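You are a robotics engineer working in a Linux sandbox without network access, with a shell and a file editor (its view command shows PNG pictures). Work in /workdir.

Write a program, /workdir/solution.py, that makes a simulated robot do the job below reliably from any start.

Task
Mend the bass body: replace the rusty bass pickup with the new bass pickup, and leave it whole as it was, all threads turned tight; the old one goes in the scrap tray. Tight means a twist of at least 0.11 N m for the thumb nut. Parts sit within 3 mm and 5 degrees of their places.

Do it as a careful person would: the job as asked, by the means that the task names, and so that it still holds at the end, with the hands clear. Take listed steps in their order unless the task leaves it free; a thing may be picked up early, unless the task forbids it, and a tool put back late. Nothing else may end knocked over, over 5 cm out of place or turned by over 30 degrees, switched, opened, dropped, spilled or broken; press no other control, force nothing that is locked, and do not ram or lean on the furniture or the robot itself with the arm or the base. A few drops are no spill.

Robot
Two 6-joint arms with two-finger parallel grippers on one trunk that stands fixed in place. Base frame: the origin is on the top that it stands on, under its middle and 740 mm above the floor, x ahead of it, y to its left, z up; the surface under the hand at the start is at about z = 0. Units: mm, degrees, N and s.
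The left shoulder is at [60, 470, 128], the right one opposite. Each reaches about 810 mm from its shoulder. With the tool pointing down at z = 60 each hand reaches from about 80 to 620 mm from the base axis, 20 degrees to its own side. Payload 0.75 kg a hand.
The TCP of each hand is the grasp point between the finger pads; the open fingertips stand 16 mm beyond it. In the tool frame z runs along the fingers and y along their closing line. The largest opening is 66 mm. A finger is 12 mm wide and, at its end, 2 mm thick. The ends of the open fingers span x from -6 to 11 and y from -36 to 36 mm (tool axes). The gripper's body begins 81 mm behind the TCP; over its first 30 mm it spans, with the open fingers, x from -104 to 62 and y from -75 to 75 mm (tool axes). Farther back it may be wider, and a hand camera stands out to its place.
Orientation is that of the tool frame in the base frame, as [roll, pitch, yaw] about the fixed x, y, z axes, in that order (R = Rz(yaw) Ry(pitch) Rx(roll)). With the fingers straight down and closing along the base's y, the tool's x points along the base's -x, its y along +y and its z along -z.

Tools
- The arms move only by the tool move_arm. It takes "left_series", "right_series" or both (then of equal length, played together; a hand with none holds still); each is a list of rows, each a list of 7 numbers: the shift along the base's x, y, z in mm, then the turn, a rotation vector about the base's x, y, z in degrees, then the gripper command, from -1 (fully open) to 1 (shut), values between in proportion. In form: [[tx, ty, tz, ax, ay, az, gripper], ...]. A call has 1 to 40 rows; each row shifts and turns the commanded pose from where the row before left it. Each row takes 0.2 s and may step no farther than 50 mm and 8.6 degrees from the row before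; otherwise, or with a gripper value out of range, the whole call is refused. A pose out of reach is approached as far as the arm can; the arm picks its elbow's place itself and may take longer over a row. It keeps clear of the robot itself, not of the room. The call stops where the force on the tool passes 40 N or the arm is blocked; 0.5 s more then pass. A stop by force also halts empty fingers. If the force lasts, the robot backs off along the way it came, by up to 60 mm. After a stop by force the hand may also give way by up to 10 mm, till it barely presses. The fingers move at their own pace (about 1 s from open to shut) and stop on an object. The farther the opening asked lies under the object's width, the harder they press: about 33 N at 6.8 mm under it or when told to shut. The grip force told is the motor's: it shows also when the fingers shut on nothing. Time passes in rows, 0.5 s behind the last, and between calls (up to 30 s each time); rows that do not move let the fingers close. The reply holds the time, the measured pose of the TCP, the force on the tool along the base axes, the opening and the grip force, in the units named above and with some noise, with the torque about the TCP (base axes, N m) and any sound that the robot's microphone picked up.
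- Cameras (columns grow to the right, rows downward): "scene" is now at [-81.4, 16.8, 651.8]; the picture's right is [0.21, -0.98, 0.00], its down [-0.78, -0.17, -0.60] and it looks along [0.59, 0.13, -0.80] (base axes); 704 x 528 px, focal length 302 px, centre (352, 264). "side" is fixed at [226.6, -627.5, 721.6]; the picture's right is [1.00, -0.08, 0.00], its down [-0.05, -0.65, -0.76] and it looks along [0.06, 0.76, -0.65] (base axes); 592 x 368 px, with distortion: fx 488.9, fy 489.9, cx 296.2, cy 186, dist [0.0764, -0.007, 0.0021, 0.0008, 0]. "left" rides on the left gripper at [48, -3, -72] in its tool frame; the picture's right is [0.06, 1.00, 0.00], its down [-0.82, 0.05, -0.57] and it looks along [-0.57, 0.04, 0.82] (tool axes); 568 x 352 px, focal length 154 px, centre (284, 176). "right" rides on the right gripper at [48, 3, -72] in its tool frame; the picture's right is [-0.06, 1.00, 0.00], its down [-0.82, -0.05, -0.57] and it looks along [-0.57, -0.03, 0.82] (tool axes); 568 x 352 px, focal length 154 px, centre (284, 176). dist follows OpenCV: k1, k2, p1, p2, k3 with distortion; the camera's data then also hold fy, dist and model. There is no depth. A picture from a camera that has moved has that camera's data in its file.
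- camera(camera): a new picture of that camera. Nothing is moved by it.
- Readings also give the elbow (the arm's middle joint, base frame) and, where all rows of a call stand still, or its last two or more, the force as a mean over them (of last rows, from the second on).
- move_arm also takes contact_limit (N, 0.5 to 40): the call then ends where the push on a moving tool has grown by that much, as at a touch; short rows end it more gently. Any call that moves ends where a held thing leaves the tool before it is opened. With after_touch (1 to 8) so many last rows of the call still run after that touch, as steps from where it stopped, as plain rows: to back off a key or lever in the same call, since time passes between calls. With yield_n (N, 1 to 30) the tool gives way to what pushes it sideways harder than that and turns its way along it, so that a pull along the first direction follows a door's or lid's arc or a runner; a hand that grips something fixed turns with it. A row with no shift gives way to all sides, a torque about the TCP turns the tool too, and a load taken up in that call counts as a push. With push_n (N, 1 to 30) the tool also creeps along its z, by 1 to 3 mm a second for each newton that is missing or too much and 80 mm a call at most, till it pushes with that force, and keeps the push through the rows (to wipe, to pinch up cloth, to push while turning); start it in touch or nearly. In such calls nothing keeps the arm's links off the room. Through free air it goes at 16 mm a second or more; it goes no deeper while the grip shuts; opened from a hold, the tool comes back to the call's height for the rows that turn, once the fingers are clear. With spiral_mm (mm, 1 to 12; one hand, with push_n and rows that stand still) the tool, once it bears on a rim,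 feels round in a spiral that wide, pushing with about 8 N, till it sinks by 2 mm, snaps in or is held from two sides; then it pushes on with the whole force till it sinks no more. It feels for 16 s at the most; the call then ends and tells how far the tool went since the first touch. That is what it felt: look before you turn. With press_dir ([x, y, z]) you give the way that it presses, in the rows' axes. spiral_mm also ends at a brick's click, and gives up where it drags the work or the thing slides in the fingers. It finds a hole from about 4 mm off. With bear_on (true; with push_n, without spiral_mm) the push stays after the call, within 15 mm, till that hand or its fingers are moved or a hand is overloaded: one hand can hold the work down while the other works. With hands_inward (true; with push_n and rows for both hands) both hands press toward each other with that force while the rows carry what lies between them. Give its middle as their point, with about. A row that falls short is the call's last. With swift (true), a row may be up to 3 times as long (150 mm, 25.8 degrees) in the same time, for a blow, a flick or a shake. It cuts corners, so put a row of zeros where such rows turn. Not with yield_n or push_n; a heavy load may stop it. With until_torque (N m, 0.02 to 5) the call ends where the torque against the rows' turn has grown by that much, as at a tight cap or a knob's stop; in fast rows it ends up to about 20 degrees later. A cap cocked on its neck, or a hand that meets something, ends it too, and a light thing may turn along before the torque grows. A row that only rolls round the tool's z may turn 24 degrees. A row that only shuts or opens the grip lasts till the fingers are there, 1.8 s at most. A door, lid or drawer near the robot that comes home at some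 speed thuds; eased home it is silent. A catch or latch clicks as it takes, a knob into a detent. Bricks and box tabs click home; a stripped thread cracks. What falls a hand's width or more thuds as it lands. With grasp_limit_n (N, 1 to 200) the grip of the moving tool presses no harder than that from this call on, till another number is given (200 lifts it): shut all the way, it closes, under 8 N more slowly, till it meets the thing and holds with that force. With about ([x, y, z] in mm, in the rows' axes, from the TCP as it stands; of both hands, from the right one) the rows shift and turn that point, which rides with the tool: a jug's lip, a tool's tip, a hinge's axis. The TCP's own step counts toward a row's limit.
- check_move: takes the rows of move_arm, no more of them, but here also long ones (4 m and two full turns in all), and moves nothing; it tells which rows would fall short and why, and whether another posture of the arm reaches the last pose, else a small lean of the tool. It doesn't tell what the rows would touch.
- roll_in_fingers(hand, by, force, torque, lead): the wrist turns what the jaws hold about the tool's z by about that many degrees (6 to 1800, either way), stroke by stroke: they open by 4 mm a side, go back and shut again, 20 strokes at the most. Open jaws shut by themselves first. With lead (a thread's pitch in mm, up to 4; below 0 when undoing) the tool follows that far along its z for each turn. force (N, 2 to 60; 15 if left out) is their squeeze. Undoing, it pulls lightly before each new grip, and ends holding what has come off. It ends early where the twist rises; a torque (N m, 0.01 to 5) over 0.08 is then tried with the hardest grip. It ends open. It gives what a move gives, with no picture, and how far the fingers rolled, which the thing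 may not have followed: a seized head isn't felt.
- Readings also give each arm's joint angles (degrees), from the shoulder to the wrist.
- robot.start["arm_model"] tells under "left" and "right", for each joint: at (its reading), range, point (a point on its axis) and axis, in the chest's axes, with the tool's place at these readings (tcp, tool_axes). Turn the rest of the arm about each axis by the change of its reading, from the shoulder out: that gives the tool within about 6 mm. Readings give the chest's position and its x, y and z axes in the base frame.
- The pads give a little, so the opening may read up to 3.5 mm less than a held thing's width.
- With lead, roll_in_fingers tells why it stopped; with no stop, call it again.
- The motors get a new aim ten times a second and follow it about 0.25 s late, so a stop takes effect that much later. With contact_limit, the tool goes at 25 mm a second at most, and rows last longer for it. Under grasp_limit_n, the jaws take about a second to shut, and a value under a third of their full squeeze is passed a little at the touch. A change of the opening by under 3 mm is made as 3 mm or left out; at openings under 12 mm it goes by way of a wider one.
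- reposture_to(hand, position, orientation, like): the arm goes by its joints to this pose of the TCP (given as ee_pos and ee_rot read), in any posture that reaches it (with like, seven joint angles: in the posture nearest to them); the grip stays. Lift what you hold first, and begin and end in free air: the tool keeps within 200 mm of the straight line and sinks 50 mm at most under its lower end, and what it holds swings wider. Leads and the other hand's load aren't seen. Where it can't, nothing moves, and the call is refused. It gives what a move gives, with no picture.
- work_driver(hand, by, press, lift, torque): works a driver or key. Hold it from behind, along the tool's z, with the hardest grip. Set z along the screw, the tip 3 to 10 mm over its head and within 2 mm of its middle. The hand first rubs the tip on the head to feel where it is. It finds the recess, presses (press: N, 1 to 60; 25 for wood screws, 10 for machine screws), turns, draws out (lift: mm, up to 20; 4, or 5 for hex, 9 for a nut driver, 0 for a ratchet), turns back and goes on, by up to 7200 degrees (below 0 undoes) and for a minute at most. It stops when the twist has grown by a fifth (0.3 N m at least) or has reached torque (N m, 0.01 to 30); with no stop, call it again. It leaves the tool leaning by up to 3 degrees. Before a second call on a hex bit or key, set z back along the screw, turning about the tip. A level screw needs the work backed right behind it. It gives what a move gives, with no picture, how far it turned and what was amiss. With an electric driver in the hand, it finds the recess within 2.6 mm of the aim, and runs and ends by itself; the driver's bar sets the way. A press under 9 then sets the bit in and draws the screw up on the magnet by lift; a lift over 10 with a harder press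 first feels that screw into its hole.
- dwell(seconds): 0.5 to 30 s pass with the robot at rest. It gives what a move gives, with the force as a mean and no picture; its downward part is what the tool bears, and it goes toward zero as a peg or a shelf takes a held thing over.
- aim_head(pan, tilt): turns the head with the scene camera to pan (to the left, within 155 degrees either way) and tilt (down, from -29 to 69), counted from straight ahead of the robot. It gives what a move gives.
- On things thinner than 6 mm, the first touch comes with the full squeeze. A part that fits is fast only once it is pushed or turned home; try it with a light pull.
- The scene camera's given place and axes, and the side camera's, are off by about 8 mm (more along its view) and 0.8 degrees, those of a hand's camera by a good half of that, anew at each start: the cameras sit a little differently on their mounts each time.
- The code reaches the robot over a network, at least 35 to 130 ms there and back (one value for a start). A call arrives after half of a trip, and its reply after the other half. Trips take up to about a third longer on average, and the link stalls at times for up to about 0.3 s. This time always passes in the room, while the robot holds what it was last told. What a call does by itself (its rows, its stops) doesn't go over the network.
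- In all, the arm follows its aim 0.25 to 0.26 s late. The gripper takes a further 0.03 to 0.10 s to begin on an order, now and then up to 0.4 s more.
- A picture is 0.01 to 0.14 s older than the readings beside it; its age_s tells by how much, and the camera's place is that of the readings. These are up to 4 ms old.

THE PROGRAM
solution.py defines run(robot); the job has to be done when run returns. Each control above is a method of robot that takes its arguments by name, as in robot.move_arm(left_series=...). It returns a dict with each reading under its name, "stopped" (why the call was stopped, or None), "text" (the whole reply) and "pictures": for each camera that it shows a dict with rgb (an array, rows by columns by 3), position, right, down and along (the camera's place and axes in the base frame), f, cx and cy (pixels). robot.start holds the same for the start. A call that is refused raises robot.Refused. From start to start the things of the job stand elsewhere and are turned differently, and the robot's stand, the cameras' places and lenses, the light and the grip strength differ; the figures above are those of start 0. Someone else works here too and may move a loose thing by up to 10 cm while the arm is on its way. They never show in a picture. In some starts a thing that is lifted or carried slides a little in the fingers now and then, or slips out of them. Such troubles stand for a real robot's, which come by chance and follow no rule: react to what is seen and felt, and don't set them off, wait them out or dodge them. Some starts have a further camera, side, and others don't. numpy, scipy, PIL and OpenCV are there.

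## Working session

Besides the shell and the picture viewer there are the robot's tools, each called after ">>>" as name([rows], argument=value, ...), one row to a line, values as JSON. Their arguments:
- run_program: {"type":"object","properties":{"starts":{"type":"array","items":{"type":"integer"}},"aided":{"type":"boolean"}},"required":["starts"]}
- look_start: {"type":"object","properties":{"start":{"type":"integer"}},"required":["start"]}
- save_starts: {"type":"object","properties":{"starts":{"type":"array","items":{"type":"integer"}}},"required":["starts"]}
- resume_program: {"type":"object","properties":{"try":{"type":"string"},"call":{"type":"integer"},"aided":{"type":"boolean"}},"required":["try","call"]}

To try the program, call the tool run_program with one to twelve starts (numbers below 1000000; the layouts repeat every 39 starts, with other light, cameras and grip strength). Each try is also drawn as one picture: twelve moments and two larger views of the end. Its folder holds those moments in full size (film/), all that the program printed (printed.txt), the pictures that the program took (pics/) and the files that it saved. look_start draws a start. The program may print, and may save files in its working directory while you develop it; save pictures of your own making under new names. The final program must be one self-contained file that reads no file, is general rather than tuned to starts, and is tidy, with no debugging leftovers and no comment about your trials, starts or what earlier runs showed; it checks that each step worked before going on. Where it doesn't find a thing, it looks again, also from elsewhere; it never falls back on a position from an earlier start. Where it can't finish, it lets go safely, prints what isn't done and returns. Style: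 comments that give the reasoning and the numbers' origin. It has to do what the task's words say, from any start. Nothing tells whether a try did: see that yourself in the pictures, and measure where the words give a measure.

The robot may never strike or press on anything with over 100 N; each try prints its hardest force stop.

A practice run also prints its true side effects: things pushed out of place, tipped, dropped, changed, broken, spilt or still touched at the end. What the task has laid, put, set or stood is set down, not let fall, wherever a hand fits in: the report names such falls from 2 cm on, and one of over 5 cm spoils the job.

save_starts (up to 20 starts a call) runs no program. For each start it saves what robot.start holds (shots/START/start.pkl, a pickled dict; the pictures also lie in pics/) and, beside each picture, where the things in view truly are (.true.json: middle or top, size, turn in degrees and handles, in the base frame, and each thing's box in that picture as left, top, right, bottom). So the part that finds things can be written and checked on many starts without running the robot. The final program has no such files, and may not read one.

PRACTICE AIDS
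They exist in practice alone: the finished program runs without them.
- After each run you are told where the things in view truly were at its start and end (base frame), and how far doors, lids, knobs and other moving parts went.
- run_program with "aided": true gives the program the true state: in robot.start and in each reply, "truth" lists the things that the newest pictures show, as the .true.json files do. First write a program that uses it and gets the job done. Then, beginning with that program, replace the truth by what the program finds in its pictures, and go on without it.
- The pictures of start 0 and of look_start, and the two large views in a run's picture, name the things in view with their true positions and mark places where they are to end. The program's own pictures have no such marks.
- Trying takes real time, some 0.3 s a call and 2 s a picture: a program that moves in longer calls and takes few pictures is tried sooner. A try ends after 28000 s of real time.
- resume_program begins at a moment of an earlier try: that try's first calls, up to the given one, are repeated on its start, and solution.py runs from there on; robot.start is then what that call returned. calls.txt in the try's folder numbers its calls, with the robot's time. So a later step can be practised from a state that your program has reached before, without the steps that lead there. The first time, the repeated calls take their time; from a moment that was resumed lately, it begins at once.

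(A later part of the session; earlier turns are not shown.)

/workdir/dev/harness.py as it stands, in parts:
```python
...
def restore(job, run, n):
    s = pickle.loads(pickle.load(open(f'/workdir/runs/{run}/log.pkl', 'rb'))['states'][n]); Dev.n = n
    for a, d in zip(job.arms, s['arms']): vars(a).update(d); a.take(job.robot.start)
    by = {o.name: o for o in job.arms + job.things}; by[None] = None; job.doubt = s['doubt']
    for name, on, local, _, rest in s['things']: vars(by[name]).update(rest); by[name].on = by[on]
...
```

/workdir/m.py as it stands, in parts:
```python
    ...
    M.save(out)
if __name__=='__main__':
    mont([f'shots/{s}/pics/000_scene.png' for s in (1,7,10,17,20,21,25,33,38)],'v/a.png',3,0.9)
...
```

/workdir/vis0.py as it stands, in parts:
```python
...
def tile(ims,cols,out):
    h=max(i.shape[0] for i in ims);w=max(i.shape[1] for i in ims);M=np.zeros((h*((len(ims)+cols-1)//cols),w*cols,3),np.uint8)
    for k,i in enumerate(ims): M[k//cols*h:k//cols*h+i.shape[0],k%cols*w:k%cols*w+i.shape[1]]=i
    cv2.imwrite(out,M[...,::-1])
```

```bash
cd /workdir && cat > p.sh <<'E'
#!/bin/bash
# p.sh run from to : compact view of printed.txt
f=$(ls -d runs/$1* | head -1)/printed.txt
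awk -v a=$2 -v b=$3 '{ if ($1 ~ /^[0-9]+$/) n=$1; if (n>=a && n<=b) print }' $f | sed -E 's/ +/ /g; s/\[ /[/g; s/ \]/]/g; s/-0\. /0 /g; s/\. / /g; s/\.\]/]/g' | cut -c1-${4:-190}
E
chmod +x p.sh; ./p.sh 012 1 135 | grep -v 'TRUE thumb nut .26[0-9]' | sed -E 's/ moved\[[^]]*\]//'
```

```text
1 t3 R [-31.8 -217.2 -46.3 0.4 -0.4 -0.1] -> [-85.5 -250.1 210.6] lean[0.3 0.1] yaw 0.3 F[2.5 2 2.1] Mz 0.03 q6 45 gap 66.0 
2 t6 L [-42.6 -153.2 -131.4 0.4 0.2 -0.1] -> [-84 74.7 114.2] lean[0.5 -1.1] yaw -0.0 F[-1.4 4.4 -0.8] Mz -0.04 q6 66 gap 37.9 
3 look L [-78.6 73.4 113.6] lean[-3.4 -3.2] yaw -4.4 hits 416/470
4 t9 R [22.6 209.8 -105.5 29.2 0.4 -0.3] -> [-64.6 -41 102.5] lean[0.3 -27.3] yaw -0.2 F[-1.9 -2.6 -0.2] Mz 0.03 q6 41 gap 0.0 
5 look R [-63.8 -43.1 102.8] lean[1.5 -27] yaw -0.8 hits 348/386
6 t12 R [-1.3 1.4 -59.1 0.5 -1.9 0.6] -> [-63.3 -36.9 51.8] lean[-0.2 -28.6] yaw -0.5 F[0.5 0.9 1.6] Mz 0.07 q6 32 gap 0.0 
7 look R [-63 -37.1 51.7] lean[-0.1 -28.5] yaw -0.4 hits 301/376
8 t14 R [-0.8 -1.1 -8.1 -0.9 0.6 -0] -> [-64 -38 43.4] lean[0.4 -27.8] yaw -0.2 F[-1.2 -2.3 5.5] Mz 0.04 q6 32 gap 0.0 
9 t16 R [-8 -11.4 -17.4 -2.8 1.6 0.8] -> [-64.1 -38.1 43.1] lean[0.5 -27.8] yaw -0.4 F[3.5 6.9 14.5] Mz -0.1 q6 32 gap 0.0 
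10 look R [-64.3 -38.1 43.3] lean[0.5 -27.8] yaw -0.4 hits 242/315
11 t18 L [-3.8 1.1 -40.3 -2.3 3.7 5.1] -> [-81.5 74.8 75.7] lean[0 -0.6] yaw -0.3 F[0.6 0.2 1] Mz 0.0 q6 68 gap 37.9 
12 look L [-84.2 72.5 75.6] lean[0.1 -0.7] yaw -0.3 hits 354/432
13 t20 L [2.8 1.7 -26.2 -0.3 -0.2 0.5] -> [-82.2 75.3 49.3] lean[0.2 -0.2] yaw 0.0 F[1.5 -0.6 1.1] Mz 0.01 q6 68 gap 37.9 
14 look L [-82 75.3 49.1] lean[0.1 -0.2] yaw 0.1 hits 332/398
15 t22 L [-2 -2.6 4.3 -1.1 -0.5 -0.3] -> [-82.8 74.2 48.1] lean[-0.1 0] yaw 0.1 F[0.6 -2.3 0.5] Mz -0.01 q6 68 gap 37.9 
16 t23 L [2.6 0.5 0 -0.2 -0.1 0.1] -> [-82.6 73.5 47.8] lean[-0.3 0.2] yaw 0.1 F[0.3 -2.3 0.5] Mz 0.02 q6 68 gap 37.9 
17 t25 L [0 0 0 0 0 0] -> [-82.8 72.8 47.3] lean[-0.1 0.6] yaw 0.0 F[1.2 -4.5 -0.6] Mz -0.02 q6 68 gap 19.9 
18 look L [-82.9 72.8 47.2] lean[-0.1 0.6] yaw 0.0 hits 261/313
19 t26 L [0 0 4 0 0 0] -> [-83 72.9 47.2] lean[-0.1 0.6] yaw 0.0 F[2.9 -7.5 -6.5] Mz 0.0 q6 68 gap 19.9 
20 t27 L [0 0 4 0 0 0] -> [-83.3 73.3 49.5] lean[0.1 0.4] yaw -0.1 F[1.7 -3.7 -3.5] Mz 0.0 q6 67 gap 19.9 heard: pop
21 t30 L [0.9 -1.8 27 -0.6 -0.2 -0.5] -> [-81.4 73.7 72.1] lean[0.2 -0.2] yaw -0.1 F[-0.5 -0.9 -2.8] Mz -0.01 q6 67 gap 19.9 
22 look L [-81.1 73.6 72.3] lean[0.2 -0.1] yaw -0.0 hits 269/335
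 TRUE volume knob [255.0, 44.0, 78.0] yaw -90.0 tilt 1 [68.0, 89.0]
 TRUE bass body [336.0, -22.0, 27.0] yaw -90.0 tilt 0 [0.0, 55.0]
23 t32 R [7.9 11.4 17.4 2.8 -1.6 -0.8] -> [-65.4 -37.1 43.4] lean[0.8 -27.7] yaw 0.1 F[-0.9 -1.1 7.9] Mz 0.0 q6 32 gap 0.0 
24 t34 R [3.4 4.1 80.7 2.6 -1.5 -0.1] -> [-64 -35 109] lean[0.5 -28.2] yaw 0.2 F[-0.3 0.3 -2.2] Mz -0.02 q6 40 gap 0.0 
25 t37 R [-20.5 -206.9 89.8 -29.9 0.3 0.4] -> [-82 -246.8 205.9] lean[0.5 -0.9] yaw 1.1 F[1.7 1.2 -0.5] Mz -0.05 q6 44 gap 0.0 
26 t40 L [21.8 65 -4.2 -0.6 -0.7 0.5] -> [-59.8 136.8 74.6] lean[-0.2 0.9] yaw 0.2 F[2.3 -4.7 -1] Mz 0.02 q6 61 gap 19.9 
27 look L [-58.4 136.4 74.9] lean[-0.3 0.9] yaw 0.2 hits 202/229
28 t43 L [-1.9 1.8 -35.6 1.4 0.8 0.4] -> [-59.5 138.3 49.6] lean[-0.1 0.5] yaw -0.0 F[-1 1.3 1.1] Mz 0.01 q6 61 gap 19.9 
29 look L [-59.6 138.4 49.7] lean[0 0.5] yaw 0.0 hits 139/150
30 t45 L [-2.4 -2.2 3.6 -0.8 -0.4 -0.1] -> [-60.6 136.6 48.8] lean[-0.1 0.8] yaw -0.1 F[1.9 -3.5 0.4] Mz -0.01 q6 61 gap 19.9 
31 t46 L [-0.8 1.3 -10.2 1.2 0.7 -0] -> [-61.7 137.7 44.1] lean[0.2 0.4] yaw -0.1 F[1.1 -0.4 6.5] Mz -0.01 q6 61 gap 19.9 
32 look L [-61.7 137.7 44.3] lean[0.1 0.4] yaw 0.0 hits 144/159
bottom 39.589102837907774
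33 t48 L [0 0 0 0 0 0] -> [-62.1 137.9 43.7] lean[0.1 0.4] yaw 0.1 F[0.3 -1 1.6] Mz -0.02 q6 61 gap 31.9 
34 t51 L [-0.9 -2.2 72.5 -1.8 -0.7 -0.7] -> [-62 137.4 103] lean[0.3 0.3] yaw 0.1 F[-1.1 -0.8 -2] Mz 0.0 q6 61 gap 31.9 
35 look L [-61.8 137.3 102.5] lean[0.3 0.3] yaw -0.1 hits 369/430
 TRUE thumb nut [403.0, 51.0, 48.0] yaw -90.0 tilt 0 [42.0, 54.0]
 TRUE volume knob [274.0, 108.0, 50.0] yaw -90.0 tilt 0 [40.0, 60.0]
36 t53 L [134.1 -55.2 -13 1.1 0.1 -1.1] -> [68 80.9 98.2] lean[0.2 0] yaw 0.3 F[-4.9 4.7 -1.7] Mz 0.03 q6 53 gap 31.9 
37 look L [67.7 79.5 98.3] lean[0.1 0] yaw 0.4 hits 393/398
38 t56 L [0 0 0 -10.3 -14.3 -212.2] -> [68.7 78.9 98] lean[0.3 -0.5] yaw 147.5 F[-3.3 3.5 -0.8] Mz 0.01 q6 -160 gap 31.9 
39 t57 L [0.4 1.6 -20.1 -0.8 -0.8 0.6] -> [67 81 64.5] lean[0.4 -0.5] yaw 147.2 F[5.3 -6 0] Mz 0.0 q6 -160 gap 31.9 
40 look L [67.4 81.4 64.4] lean[0.6 -0.5] yaw 147.2 hits 419/463
41 t59 L [0.4 -0.5 -17.2 -0.1 -0.4 0.6] -> [69.4 80.4 52.4] lean[-0.2 0.2] yaw 147.4 F[3.5 -4.5 -0.6] Mz 0.02 q6 -160 gap 31.9 
42 look L [69.3 80.4 52.4] lean[-0.2 -0] yaw 147.3 hits 353/410
43 t61 L [-1.1 0.6 -10.3 0.4 0.6 0.2] -> [67.5 81.8 46.2] lean[0 -0.1] yaw 147.4 F[-2 1.1 -0.7] Mz -0.01 q6 -160 gap 31.9 
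44 t63 L [0 0 0 0 0 0] -> [67.3 81.5 46.3] lean[0.1 -0.1] yaw 147.4 F[-0.2 0.1 0.7] Mz 0.01 q6 -160 gap 17.3 
45 t65 L [1.4 -1.6 5.8 -0.6 -0.5 0] -> [67.3 81.5 46.4] lean[0.1 -0.1] yaw 147.4 F[-2.8 3.3 -6.4] Mz 0.04 q6 -160 gap 17.3 
46 t68 L [0 0 0 8.8 28.5 318.6] -> [68 81.8 47.1] lean[-0.1 -0.1] yaw 107.4 F[-2.3 3.8 -4.3] Mz -0.06 q6 160 gap 16.6 
47 look L [67.9 81.8 47.1] lean[-0.1 0.1] yaw 107.6 hits 151/163
 TRUE thumb nut [403.0, 51.0, 49.0] yaw -140.0 tilt 0 [43.0, 54.0]
 TRUE bass body [336.0, -22.0, 27.0] yaw -90.0 tilt 0 [0.0, 55.0]
48 t70 L [0.6 -0.6 9.7 -0.8 -0.7 0] -> [67.8 82 47.2] lean[0 0] yaw 107.7 F[3.8 -3.6 -7.7] Mz -0.04 q6 160 gap 16.6 
rose 0.9094985858232008
49 t72 L [-1.3 1.5 -5.9 0.6 0.5 -0] -> [67.7 82 47.2] lean[-0.1 0.1] yaw 107.7 F[1 -0.7 -9] Mz 0.0 q6 160 gap 16.6 
50 t74 L [0 0 0 0 0 0] -> [67.4 82.3 47.7] lean[0 0] yaw 107.7 F[0.7 0.3 -1] Mz -0.01 q6 160 gap 31.4 
51 t75 L [-0.2 0.5 16.1 0.1 0.1 -0.1] -> [67.3 82.4 60.7] lean[0.3 -0.3] yaw 107.8 F[0.2 -0.5 -2.4] Mz 0.01 q6 160 gap 31.4 
52 t79 L [0 0 0 -8.7 -28.9 -318.6] -> [67.1 82.4 63.7] lean[0.4 -0] yaw 148.0 F[0.8 -0.4 -0.6] Mz -0.01 q6 -160 gap 31.4 
53 t80 L [0.8 -0.9 5.8 -0.1 -0.3 -0.6] -> [69.1 82.1 69] lean[-0.1 -0] yaw 147.7 F[-0.5 0.7 -1.6] Mz 0.07 q6 -160 gap 31.4 
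54 look L [69.2 81.7 68.8] lean[0.1 0.1] yaw 147.5 hits 438/483
55 t83 L [-1.8 1.5 -34 1.4 1 0.3] -> [69 81.2 51.3] lean[-0.2 0.4] yaw 147.2 F[-1.1 0.7 1.6] Mz 0.01 q6 -160 gap 31.4 
56 look L [69 81.4 51.4] lean[-0.4 0.2] yaw 147.2 hits 354/397
57 t84 L [-0.2 -0.9 3.7 -1 -0.4 0.4] -> [68.5 81.5 46.8] lean[-0.5 0.3] yaw 147.5 F[1.8 -3.3 1.2] Mz -0.05 q6 -160 gap 31.4 
58 t86 L [0 0 0 0 0 0] -> [67.1 81.8 46.9] lean[-0.3 0.1] yaw 147.6 F[-1.9 3 0.3] Mz 0.05 q6 -160 gap 16.8 
59 t87 L [1.4 -1.6 5.8 -0.6 -0.5 0] -> [67.1 81.8 46.9] lean[-0.2 0.1] yaw 147.7 F[-4.1 5.5 -5.9] Mz 0.01 q6 -160 gap 16.8 
60 t91 L [0 0 0 7.4 30.6 318.5] -> [67.7 82.1 47.6] lean[-0.4 0.1] yaw 107.2 F[-2.6 2.7 -0.2] Mz -0.01 q6 160 gap 16.6 
61 look L [67.9 82 47.7] lean[-0.3 0.2] yaw 107.4 hits 150/162
 TRUE thumb nut [403.0, 51.0, 49.0] yaw 175.0 tilt 0 [44.0, 55.0]
 TRUE bass body [335.0, -22.0, 27.0] yaw -90.0 tilt 0 [0.0, 55.0]
62 t93 L [0.5 -0.6 9.7 -0.8 -0.7 0] -> [67.7 82.1 47.8] lean[-0.2 0.2] yaw 107.4 F[2.9 -1.4 -5.5] Mz -0.02 q6 160 gap 16.6 
rose 0.9028074085603421
63 t95 L [-1.3 1.6 -5.9 0.6 0.5 -0] -> [67.8 82 47.7] lean[-0.3 0.3] yaw 107.4 F[3 -3.3 -0.4] Mz -0.01 q6 160 gap 16.6 
64 t96 L [0 0 0 0 0 0] -> [67.5 82 48.7] lean[-0.3 0.3] yaw 107.4 F[-0.4 1.3 -2.7] Mz -0.03 q6 160 gap 31.7 
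65 t98 L [-0.9 0.3 16.4 0.2 0 -0.5] -> [66.9 82.6 60.4] lean[0 -0.1] yaw 107.7 F[0.8 -1.2 -2] Mz 0.0 q6 160 gap 31.7 
66 t102 L [0 0 0 -6.8 -30.2 -318.5] -> [66.8 80.9 66.5] lean[-0.2 0.3] yaw 147.5 F[-1.9 0.4 -2.4] Mz 0.0 q6 -160 gap 31.7 
67 t103 L [0.3 -0.5 -7.8 1.1 1.1 -0.2] -> [67.2 80.3 69.6] lean[-0.2 0.3] yaw 147.4 F[-4.3 4 -0.8] Mz -0.02 q6 -160 gap 31.7 
68 look L [67.2 80.4 69.7] lean[-0.2 0.4] yaw 147.4 hits 458/499
69 t105 L [-0.1 1.1 -20.8 0.4 0.2 0.3] -> [67.7 79.6 50.6] lean[0 0.1] yaw 147.4 F[1.7 -1 1.2] Mz -0.02 q6 -160 gap 31.7 
70 look L [67.8 79.5 50.5] lean[-0.1 -0] yaw 147.3 hits 354/399
71 t106 L [0.6 0.3 4.6 -0.5 -0.3 0.1] -> [67.6 80.7 49.9] lean[0.1 -0.4] yaw 147.2 F[-1.1 1.9 -1.4] Mz -0.02 q6 -160 gap 31.7 
72 t108 L [0.3 0.2 -0.8 0 0.1 0.1] -> [67.6 80.6 50] lean[0.1 -0.4] yaw 147.2 F[-2.6 1.9 -0.4] Mz 0.0 q6 -160 gap 31.7 
73 t109 L [0.3 0.3 -0.9 -0.1 0 0.1] -> [67.4 80.1 47.9] lean[0.1 -0.1] yaw 147.4 F[1.9 -2 -0.4] Mz -0.04 q6 -160 gap 31.7 
74 t110 L [1.1 -0.4 2.3 -0.2 -0.2 -0.2] -> [67.8 80.5 47.9] lean[0.2 -0] yaw 147.4 F[-0.1 -0.5 -0.4] Mz -0.03 q6 -160 gap 31.7 
75 t112 L [0 0 0 0 0 0] -> [68.4 81.1 47.9] lean[0.3 -0] yaw 147.3 F[-0.9 0.2 -0.4] Mz 0.03 q6 -160 gap 16.8 
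76 t113 L [1.4 -1.6 5.8 -0.6 -0.5 0] -> [68.3 81.1 48] lean[0.3 -0] yaw 147.3 F[-2.2 3.2 -8] Mz 0.0 q6 -160 gap 16.8 
77 t117 L [0 0 0 9.2 29.3 318.5] -> [68.1 81 48.8] lean[0.3 0] yaw 107.0 F[-2.9 2.7 -2.3] Mz 0.04 q6 160 gap 16.6 
78 look L [68.2 81 48.7] lean[0.3 0.1] yaw 107.1 hits 150/164
 TRUE thumb nut [403.0, 51.0, 50.0] yaw 131.0 tilt 0 [45.0, 56.0]
 TRUE bass body [335.0, -22.0, 27.0] yaw -90.0 tilt 0 [0.0, 55.0]
79 t119 L [0.5 -0.6 9.7 -0.8 -0.7 0] -> [68.2 81.2 48.9] lean[0.2 0] yaw 107.4 F[-1 0.3 -11.9] Mz 0.03 q6 160 gap 16.6 
rose 0.9670815189184907
80 t121 L [-1.3 1.5 -5.9 0.6 0.5 -0] -> [68.3 81 48.8] lean[0 0.2] yaw 107.5 F[5.8 -5.9 0] Mz 0.03 q6 160 gap 16.6 
81 t122 L [0 0 0 0 0 0] -> [69.2 81.5 49.3] lean[-0.2 0.1] yaw 107.4 F[3.1 -1.7 -1] Mz 0.0 q6 160 gap 31.7 
82 t124 L [0.4 1.2 14.2 0.2 -0.1 -0.3] -> [68.5 82.6 61.2] lean[0.1 -0.3] yaw 107.4 F[0.5 0.4 -1.5] Mz 0.02 q6 160 gap 31.7 
83 t127 L [0 0 0 -7.8 -29.3 -318.6] -> [70.9 82.8 71] lean[-0.3 0.3] yaw 147.8 F[-0.7 0.5 0.3] Mz 0.01 q6 -160 gap 31.7 
84 t129 L [-3.6 -2.1 -8.5 0.9 1 -0.3] -> [68.6 81.1 68.9] lean[0.1 -0.1] yaw 147.1 F[-3.4 4 -0.7] Mz -0.02 q6 -160 gap 31.7 
85 look L [68.4 81 69] lean[0.2 -0] yaw 147.1 hits 451/491
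86 t131 L [-0.6 1.1 -19.9 0.3 0 0.6] -> [67.2 80.7 51.9] lean[-0.2 0.2] yaw 147.5 F[1.4 -0.7 1.8] Mz -0.02 q6 -160 gap 31.7 
87 look L [67.3 80.8 51.9] lean[-0.2 0] yaw 147.4 hits 356/404
88 t132 L [3 1.6 4.2 -0.9 -0.6 0.2] -> [67.9 81.6 49.3] lean[-0.1 0.2] yaw 147.3 F[2.7 -2.7 1.4] Mz 0.0 q6 -160 gap 31.7 
89 t134 L [0 0 0 0 0 0] -> [67.8 81.3 49.3] lean[-0.1 0.3] yaw 147.2 F[2.1 -2.2 1.5] Mz -0.03 q6 -160 gap 17.0 
90 t136 L [1.4 -1.6 5.8 -0.6 -0.5 0] -> [67.8 81.3 49.3] lean[-0.1 0.3] yaw 147.4 F[-2.3 1.6 -6.4] Mz 0.02 q6 -160 gap 17.0 
91 t140 L [0 0 0 7.1 31.2 318.4] -> [68 80.9 50.1] lean[-0.4 0.6] yaw 107.0 F[-0.3 -0.4 -4.3] Mz -0.03 q6 160 gap 16.6 
92 look L [68.2 81 50] lean[-0.4 0.6] yaw 107.1 hits 154/167
 TRUE thumb nut [403.0, 51.0, 51.0] yaw 86.0 tilt 0 [45.0, 56.0]
 TRUE bass body [335.0, -22.0, 27.0] yaw -90.0 tilt 0 [0.0, 55.0]
93 t142 L [0.5 -0.6 9.7 -0.8 -0.7 0] -> [68 81.3 50.2] lean[-0.4 0.6] yaw 107.3 F[0.1 -0.2 -11.4] Mz -0.03 q6 160 gap 16.6 
rose 0.8524289389639108
94 t143 L [-1.3 1.6 -5.9 0.6 0.5 -0] -> [68.1 81.3 50.1] lean[-0.5 0.6] yaw 107.5 F[0 -1.9 -8.3] Mz 0.02 q6 160 gap 16.6 
95 t145 L [0 0 0 0 0 0] -> [68.2 82 50.4] lean[-0.4 0.6] yaw 107.4 F[-0.8 1.1 -2] Mz 0.02 q6 160 gap 31.7 
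96 t146 L [0.1 0.2 16.5 -0.2 -0.2 -0.2] -> [68 82.8 62.7] lean[-0.2 0.4] yaw 107.5 F[0.4 -0.8 -2.1] Mz 0.01 q6 160 gap 31.7 
97 t150 L [0 0 0 -5.6 -33.2 -318.2] -> [68.2 82.8 67.5] lean[-0.4 0.7] yaw 148.0 F[0.9 -0.7 -0.9] Mz 0.02 q6 -159 gap 31.7 
98 t151 L [-0.6 -0.8 -9.8 1.5 1.3 -0.2] -> [68.7 82.7 69.4] lean[-0.2 0.4] yaw 147.6 F[-4.4 4.4 -0.4] Mz 0.02 q6 -160 gap 31.7 
99 look L [68.7 82.8 69.7] lean[-0.2 0.4] yaw 147.5 hits 454/492
100 t154 L [-3 -1.9 -19.7 0.4 0.2 -0.1] -> [68.1 80.2 53.1] lean[0.1 -0.1] yaw 147.3 F[0.5 0.8 1.2] Mz 0.02 q6 -160 gap 31.7 
101 look L [67.9 80.1 53.1] lean[0 -0.2] yaw 147.3 hits 361/419
102 t155 L [2.9 1.8 3.8 -0.6 -0.3 0.4] -> [69 79.6 51.7] lean[-0.2 0.2] yaw 147.4 F[1.5 -1.6 0.4] Mz 0.02 q6 -160 gap 31.7 
103 t156 L [-0.4 0.7 -1.2 0.1 0.1 0] -> [68.2 80.7 49.4] lean[0 -0] yaw 147.3 F[2.3 -3.2 1] Mz 0.03 q6 -160 gap 31.7 
104 t158 L [0 0 0 0 0 0] -> [68.5 81.2 49.3] lean[0 -0] yaw 147.3 F[2.2 -2 0.4] Mz 0.02 q6 -160 gap 16.8 
105 t160 L [1.4 -1.6 5.8 -0.6 -0.5 0] -> [68.6 81.2 49.4] lean[0 -0] yaw 147.3 F[-0.3 1.3 -6.5] Mz 0.04 q6 -160 gap 16.8 
106 t164 L [0 0 0 9.8 28.4 318.6] -> [68.1 81.1 50.3] lean[-0.3 0.2] yaw 107.1 F[-2.6 2.4 -9.2] Mz 0.0 q6 160 gap 16.6 
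107 look L [68.4 80.6 50.2] lean[-0.2 0.3] yaw 107.1 hits 152/165
 TRUE thumb nut [402.0, 52.0, 52.0] yaw 42.0 tilt 0 [46.0, 57.0]
 TRUE bass body [335.0, -22.0, 27.0] yaw -90.0 tilt 0 [0.0, 55.0]
108 t166 L [0.5 -0.6 9.7 -0.8 -0.7 0] -> [67.8 81.2 50.3] lean[-0.1 0.2] yaw 107.5 F[3 -3.7 -8.4] Mz 0.0 q6 160 gap 16.6 
rose 0.9143319940061474
109 t167 L [-1.3 1.5 -5.9 0.6 0.5 -0] -> [67.7 81.2 50.2] lean[-0.2 0.2] yaw 107.5 F[0.2 -1 -7.1] Mz 0.01 q6 160 gap 16.6 
110 t169 L [0 0 0 0 0 0] -> [67.7 81.3 50.6] lean[-0.2 0.2] yaw 107.4 F[1.3 0.2 -1.8] Mz 0.0 q6 160 gap 31.7 
111 t170 L [-0.6 0.6 16.4 -0.1 -0.2 -0.2] -> [66.5 83.1 62.7] lean[0.2 -0.2] yaw 107.5 F[-0.1 -1.4 -2.4] Mz 0.02 q6 160 gap 31.7 
112 t174 L [0 0 0 -8.1 -29.6 -318.5] -> [68.3 81.5 68.8] lean[-0.1 0.4] yaw 148.1 F[0.9 -1.9 -0.5] Mz -0.03 q6 -159 gap 31.7 
113 t175 L [0.4 -0.4 -9.8 1.1 0.9 -0.1] -> [68.4 81.9 69.1] lean[0 -0] yaw 147.9 F[-4 4.1 -0.9] Mz 0.02 q6 -159 gap 31.7 
114 look L [69.1 81.4 69.3] lean[0.1 0] yaw 147.5 hits 426/489
115 t177 L [-1.5 0.9 -18.9 0.2 0 0.4] -> [69.5 81.3 53.8] lean[-0.1 0.3] yaw 147.4 F[0.6 -0.7 1.8] Mz -0.03 q6 -160 gap 31.7 
116 look L [69.5 81.2 53.7] lean[-0.2 0.1] yaw 147.4 hits 330/414
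117 t179 L [-2.4 -2.3 3.8 -0.7 -0.4 -0.1] -> [67.1 79.2 52.7] lean[-0.3 0] yaw 147.4 F[1.2 -0.7 1.3] Mz 0.0 q6 -159 gap 31.7 
118 t180 L [2.8 2.7 -1.3 0 0.1 0.1] -> [67.6 80.5 51.5] lean[-0.2 -0] yaw 147.4 F[0.8 -1.3 0.2] Mz -0.02 q6 -159 gap 31.7 
119 t182 L [0.3 0.3 -0.7 -0.1 0 0] -> [68.1 80.7 51.4] lean[-0.2 -0] yaw 147.4 F[1.4 -0.4 -0.2] Mz 0.03 q6 -159 gap 31.7 
120 t183 L [0 0.2 -0.7 0 0.1 0] -> [68.2 80.9 51.3] lean[-0.2 -0] yaw 147.4 F[0.3 -2.1 0.8] Mz -0.02 q6 -159 gap 31.7 
121 t184 L [0 0.1 -0.6 0 0 0] -> [68.8 80.6 50.9] lean[-0.2 0.1] yaw 147.4 F[2 -1.4 1.8] Mz -0.01 q6 -160 gap 31.7 
122 t186 L [0 0 0 0 0 0] -> [68.8 80.8 49.5] lean[0.1 0.4] yaw 147.6 F[1.4 -2.5 -0.4] Mz 0.0 q6 -160 gap 16.8 
123 t187 L [1.4 -1.7 5.8 -0.6 -0.5 0] -> [68.8 80.8 49.6] lean[0.1 0.4] yaw 147.6 F[-0.9 1.3 -2.9] Mz 0.02 q6 -160 gap 16.8 
124 t191 L [0 0 0 9.2 30.4 318.4] -> [68.6 80.4 50] lean[-0.3 0.7] yaw 107.0 F[-0.3 -0.6 -2.6] Mz -0.01 q6 160 gap 16.6 
125 look L [68.4 80.4 50] lean[-0.4 0.8] yaw 107.0 hits 154/166
 TRUE thumb nut [402.0, 52.0, 52.0] yaw -4.0 tilt 0 [47.0, 58.0]
 TRUE bass body [335.0, -21.0, 27.0] yaw -90.0 tilt 0 [0.0, 55.0]
126 t193 L [0.5 -0.6 9.7 -0.8 -0.7 0] -> [66.8 82.3 50.2] lean[0 0.3] yaw 107.4 F[-4 2 -13] Mz 0.04 q6 160 gap 16.6 
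rose 0.7466033656026525
127 t195 L [-1.3 1.6 -5.8 0.6 0.5 -0] -> [66.8 82.3 50.1] lean[0 0.4] yaw 107.4 F[-1.8 2.2 -5.7] Mz 0.02 q6 160 gap 16.6 
128 t196 L [0 0 0 0 0 0] -> [67 82.1 50.7] lean[-0.2 0.5] yaw 107.2 F[-0.8 1.2 -1.5] Mz 0.05 q6 160 gap 31.7 
129 t198 L [-1 0.8 15.3 -0.2 0 -0.4] -> [66 83.8 58.6] lean[0.3 -0.1] yaw 107.3 F[0.5 -1 -1.9] Mz -0.02 q6 160 gap 31.7 
130 t201 L [0 0 0 -8.7 -32.6 -318.2] -> [68.3 84 66.7] lean[-0.1 0.8] yaw 147.9 F[-0.3 0.6 -1.2] Mz 0.01 q6 -159 gap 31.7 
131 t202 L [-1.1 -2.7 -7.8 1.3 0.8 -0.3] -> [67.6 82 68.5] lean[0.1 0.2] yaw 147.6 F[-3.8 5 -1] Mz 0.02 q6 -159 gap 31.7 
132 look L [69.2 80.3 68.4] lean[0.2 0.3] yaw 147.0 hits 411/490
133 t204 L [-2 2.2 -17.7 0.4 0 0.9] -> [68.9 81 52.9] lean[-0.1 0.3] yaw 147.4 F[-1.6 1.9 0.5] Mz -0.03 q6 -159 gap 31.7 
134 look L [68.8 80.7 52.9] lean[-0.2 0.1] yaw 147.4 hits 326/411
135 t206 L [-0.1 -0.3 4.5 -0.7 -0.3 0.1] -> [67.5 80 51.7] lean[-0.1 0.2] yaw 147.4 F[2.9 -3 0.6] Mz 0.0 q6 -159 gap 31.7 
```

```bash
cd /workdir && ./p.sh 012 136 160 150 | grep -v 'TRUE thumb nut .26[0-9]\|body' | sed -E 's/ moved\[[^]]*\]//; s/lean\[[^]]*\] //' | cut -c1-125; ./p.sh 012 161 198 | grep  'TRUE thumb nut .26[0-9]\|rose\|bottom\|q6 1[0-9][0-9]' | cut -c1-150
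```

```text
136 t207 L [2.7 2.5 -0.6 0.1 -0.1 0.1] -> [69.1 81.3 50.8] yaw 147.4 F[1.1 -3.2 0.8] Mz 0.0 q6 -159 gap 31.7 
137 t208 L [-3.1 -1.5 -0.1 0.2 0.2 -0.1] -> [69 81.4 50.7] yaw 147.4 F[2.9 -2.4 0.7] Mz -0.01 q6 -159 gap 31.7 
138 t210 L [0 0 0 0 0 0] -> [68 80.9 50.9] yaw 147.5 F[1.5 0.1 0.2] Mz 0.04 q6 -159 gap 16.6 
139 t212 L [1.4 -1.6 5.8 -0.6 -0.5 0] -> [67.9 81 51] yaw 147.6 F[0.4 0.2 -4.3] Mz -0.01 q6 -159 gap 16.6 
140 t216 L [0 0 0 8.7 28.8 318.6] -> [67.9 80.6 53.1] yaw 107.4 F[2.2 -1.5 -1.2] Mz 0.01 q6 161 gap 16.6 
141 look L [68.4 80.8 53.1] yaw 107.4 hits 159/170
 TRUE thumb nut [400.0, 54.0, 54.0] yaw -48.0 tilt 0 [49.0, 60.0]
142 t218 L [0.5 -0.6 9.6 -0.8 -0.7 0] -> [68.7 79.8 55.3] yaw 107.5 F[3.7 -3.7 -1.4] Mz 0.02 q6 161 gap 16.6 
rose 4.397179792527467
143 t219 L [-1.4 -0.6 17.9 0.2 -0.1 -0.2] -> [67 79.8 69.6] yaw 107.7 F[0.4 -0.1 -3.4] Mz 0.0 q6 162 gap 16.6 
144 look L [66.9 80 69.7] yaw 107.7 hits 195/201
 TRUE thumb nut [399.0, 53.0, 71.0] yaw -47.0 tilt 0 [65.0, 77.0]
145 t222 L [0 0 0 -3 -20.1 -200.6] -> [66.3 78 74.4] yaw -93.8 F[0.9 -0.9 -1] Mz 0.01 q6 -40 gap 16.6 
146 t225 L [7.2 60.1 -4.8 0.6 0.8 0.8] -> [73.8 139 72.5] yaw -93.8 F[1.2 -1.1 -1.3] Mz -0.01 q6 -46 gap 16.6 
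147 look L [74.1 138.9 72.9] yaw -93.9 hits 286/324
148 t228 L [-2.6 -1.7 -37.3 1.3 1.1 0.1] -> [74.3 137.6 49.5] yaw -94.0 F[-0.7 -0.7 0.2] Mz -0.04 q6 -46 gap 16.6 
149 look L [74.4 137.6 49.3] yaw -93.9 hits 275/319
150 t230 L [-0.1 -0.2 4 -0.6 -0.8 0] -> [73.9 137.8 46.9] yaw -93.9 F[1.2 -2.5 0.3] Mz -0.02 q6 -45 gap 16.6 
151 t231 L [-1 1 -11.1 0.9 0.9 -0] -> [73.2 138.5 44.1] yaw -93.9 F[-1.1 1.1 6.4] Mz 0.0 q6 -45 gap 16.6 
152 look L [73.2 138.5 44.4] yaw -93.9 hits 252/298
bottom 41.38860387278969
153 t233 L [0 0 0 0 0 0] -> [70.2 139.2 40.9] yaw -93.9 F[-2.7 2.4 2.7] Mz -0.01 q6 -45 gap 31.4 
154 t236 L [-2.4 -0.8 73.3 -1 -0.7 -0.7] -> [70.2 139 97.7] yaw -93.7 F[0.6 -1.9 -3.1] Mz 0.05 q6 -45 gap 31.7 
155 look L [70 139.2 97.5] yaw -93.7 hits 416/506
 TRUE thumb nut [404.0, 112.0, 46.0] yaw 111.0 tilt 0 [40.0, 51.0]
 TRUE volume knob [271.0, 109.0, 50.0] yaw -89.0 tilt 0 [40.0, 60.0]
156 t240 L [-158.5 170.9 95.8 2.7 6.6 93.5] -> [-80.1 310.3 212.2] yaw 0.5 F[2.3 -1.5 1.2] Mz -0.02 q6 48 gap 31.7 
157 t242 R [7.4 179.3 -111.8 -0.6 0.5 0] -> [-73 -78.1 96.4] yaw 0.6 F[-2.3 -3.7 -0.2] Mz 0.0 q6 60 gap 31.9 
158 look R [-75 -75.8 95.8] yaw 0.1 hits 373/417
159 t244 R [0 0 0 5 5.2 -220] -> [-74 -75 95.7] yaw -114.8 F[-1.7 -4.3 -0.7] Mz -0.02 q6 175 gap 31.9 right hand out of reach
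160 t246 R [1 -4.1 -31.4 -0.3 -0.3 0.6] -> [-72.8 -77.4 68.3] yaw -115.1 F[1.1 0.6 1.8] Mz -0.05 q6 175 gap 31.9 
162 t248 R [0.1 0.5 -19 -0.1 -0.6 3.2] -> [-70.1 -78.4 49.5] lean[0.1 0.2] yaw -112.1 F[0.3 1.1 1.5] Mz -0.04 q6 172 gap 31.9 
164 t249 R [-0.7 1 2.8 0.9 -0.2 0] -> [-70.6 -77.7 48.9] lean[0.1 0] yaw -112.0 F[0.7 1.7 1.4] Mz 0.06 q6 172 gap 31.9 
165 t251 R [-0.4 -0.1 -0.9 0.2 0 -5.8] -> [-71.4 -78.1 47] lean[0.2 -0] yaw -115.3 F[0.5 0.1 -0.1] Mz 0.02 q6 175 gap 31.9 
166 t252 R [-0.3 0.3 0 0 -0.1 0.2] -> [-71.5 -78.2 47] lean[0.2 -0] yaw -115.3 F[0.7 0.4 -0.3] Mz 0.02 q6 175 gap 31.9 
167 t253 R [-0.2 0.3 0 0 -0.1 0.2] -> [-70.9 -77.1 47] lean[0 -0.3] yaw -115.4 F[1.2 2.7 0.3] Mz -0.04 q6 176 gap 31.9 
168 t254 R [-0.8 -0.6 0 -0.4 -0.2 0.1] -> [-71.3 -77.6 46.9] lean[0.2 -0.1] yaw -115.2 F[1 1.9 -0.5] Mz -0.03 q6 175 gap 31.9 
169 t255 R [-0.3 0.1 0.1 -0.1 0 0.3] -> [-71.6 -77.9 46.7] lean[-0.2 0] yaw -114.8 F[1 3.7 0.3] Mz -0.02 q6 175 gap 31.9 
170 t256 R [0.9 2.3 2.2 0.4 -0.3 0] -> [-72.3 -78.8 47.1] lean[0 0.4] yaw -114.8 F[-1.6 -1.7 -1.5] Mz -0.03 q6 175 gap 31.9 
171 t258 R [2.2 0.1 0 0.4 0.2 -0.3] -> [-72.3 -78.2 47.5] lean[0 0.3] yaw -114.7 F[-1.1 -2.4 -0.2] Mz -0.01 q6 175 gap 31.9 
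172 t259 R [-0.9 -1.8 -2.2 -0.2 0.2 -0.1] -> [-71 -76.8 47.5] lean[-0.3 -0.2] yaw -114.7 F[0.3 1.4 0.2] Mz -0.02 q6 175 gap 31.9 
173 t260 R [-2.5 0.1 -0.3 -0.4 -0.3 0.3] -> [-71.3 -76.9 47.4] lean[-0.3 -0.2] yaw -114.8 F[1.1 0.2 -0.4] Mz 0.0 q6 175 gap 31.9 
174 t261 R [-0.3 -0.3 -0.2 -0.1 -0.1 0.2] -> [-71.9 -76.5 47.1] lean[-0.6 -0] yaw -114.4 F[0.1 1.8 0] Mz 0.01 q6 175 gap 31.9 
175 t262 R [0 -0.5 0 -0.2 0 -0] -> [-72 -76.7 46.9] lean[-0.5 0.1] yaw -114.4 F[0.4 1.3 0.1] Mz 0.03 q6 175 gap 31.9 
176 t264 R [0 0 0 0 0 0] -> [-71.9 -76.9 46.9] lean[-0.5 0.1] yaw -114.4 F[0.9 2.5 0.7] Mz 0.0 q6 175 gap 16.6 
177 t266 R [1.2 2.3 4 0.6 -0.3 0] -> [-71.8 -76.9 46.9] lean[-0.5 0.1] yaw -114.4 F[1.9 0.5 -4.2] Mz 0.01 q6 175 gap 16.6 
 TRUE thumb nut [263.0, -106.0, 49.0] yaw -131.0 tilt 0 [43.0, 54.0]
rose 0.7940486638849791
184 t281 R [0 0 0 24.7 13.2 -318.8] -> [-76.6 -77 56.8] lean[-1.1 0.7] yaw -82.2 F[-0.6 -1.1 -0.7] Mz 0.0 q6 145 gap 31.4 
```

```bash
cd /workdir
cat > pv.py <<'E'
import pickle,sys,glob,numpy as np,cv2
from vis0 import tile
def load(run):
    return pickle.load(open(glob.glob(f'/workdir/runs/{run}*')[0]+'/log.pkl','rb'))
if __name__=='__main__':
    D=load(sys.argv[1]); P={e['n']:e for e in D['log'] if e['control']=='camera'}
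    sc=float(sys.argv[3]) if len(sys.argv)>3 else 1.4
    box=eval(sys.argv[4]) if len(sys.argv)>4 else (0,0,9999,9999)
    ims=[]
    for n in eval(sys.argv[2]+','):
        im=cv2.resize(np.ascontiguousarray(P[n]['pic']['rgb'][box[1]:box[3],box[0]:box[2]]),None,fx=sc,fy=sc,interpolation=cv2.INTER_CUBIC)
        cv2.putText(im,str(n),(4,16),0,.6,(255,255,0),2); ims.append(im)
    tile(ims,max(1,min(len(ims),1700//ims[0].shape[1])),'v/a.png')
E
python3 pv.py 012 22,35,144,155,147,29 2.6 '(130,40,440,250)'
```

```text
(no output)
```

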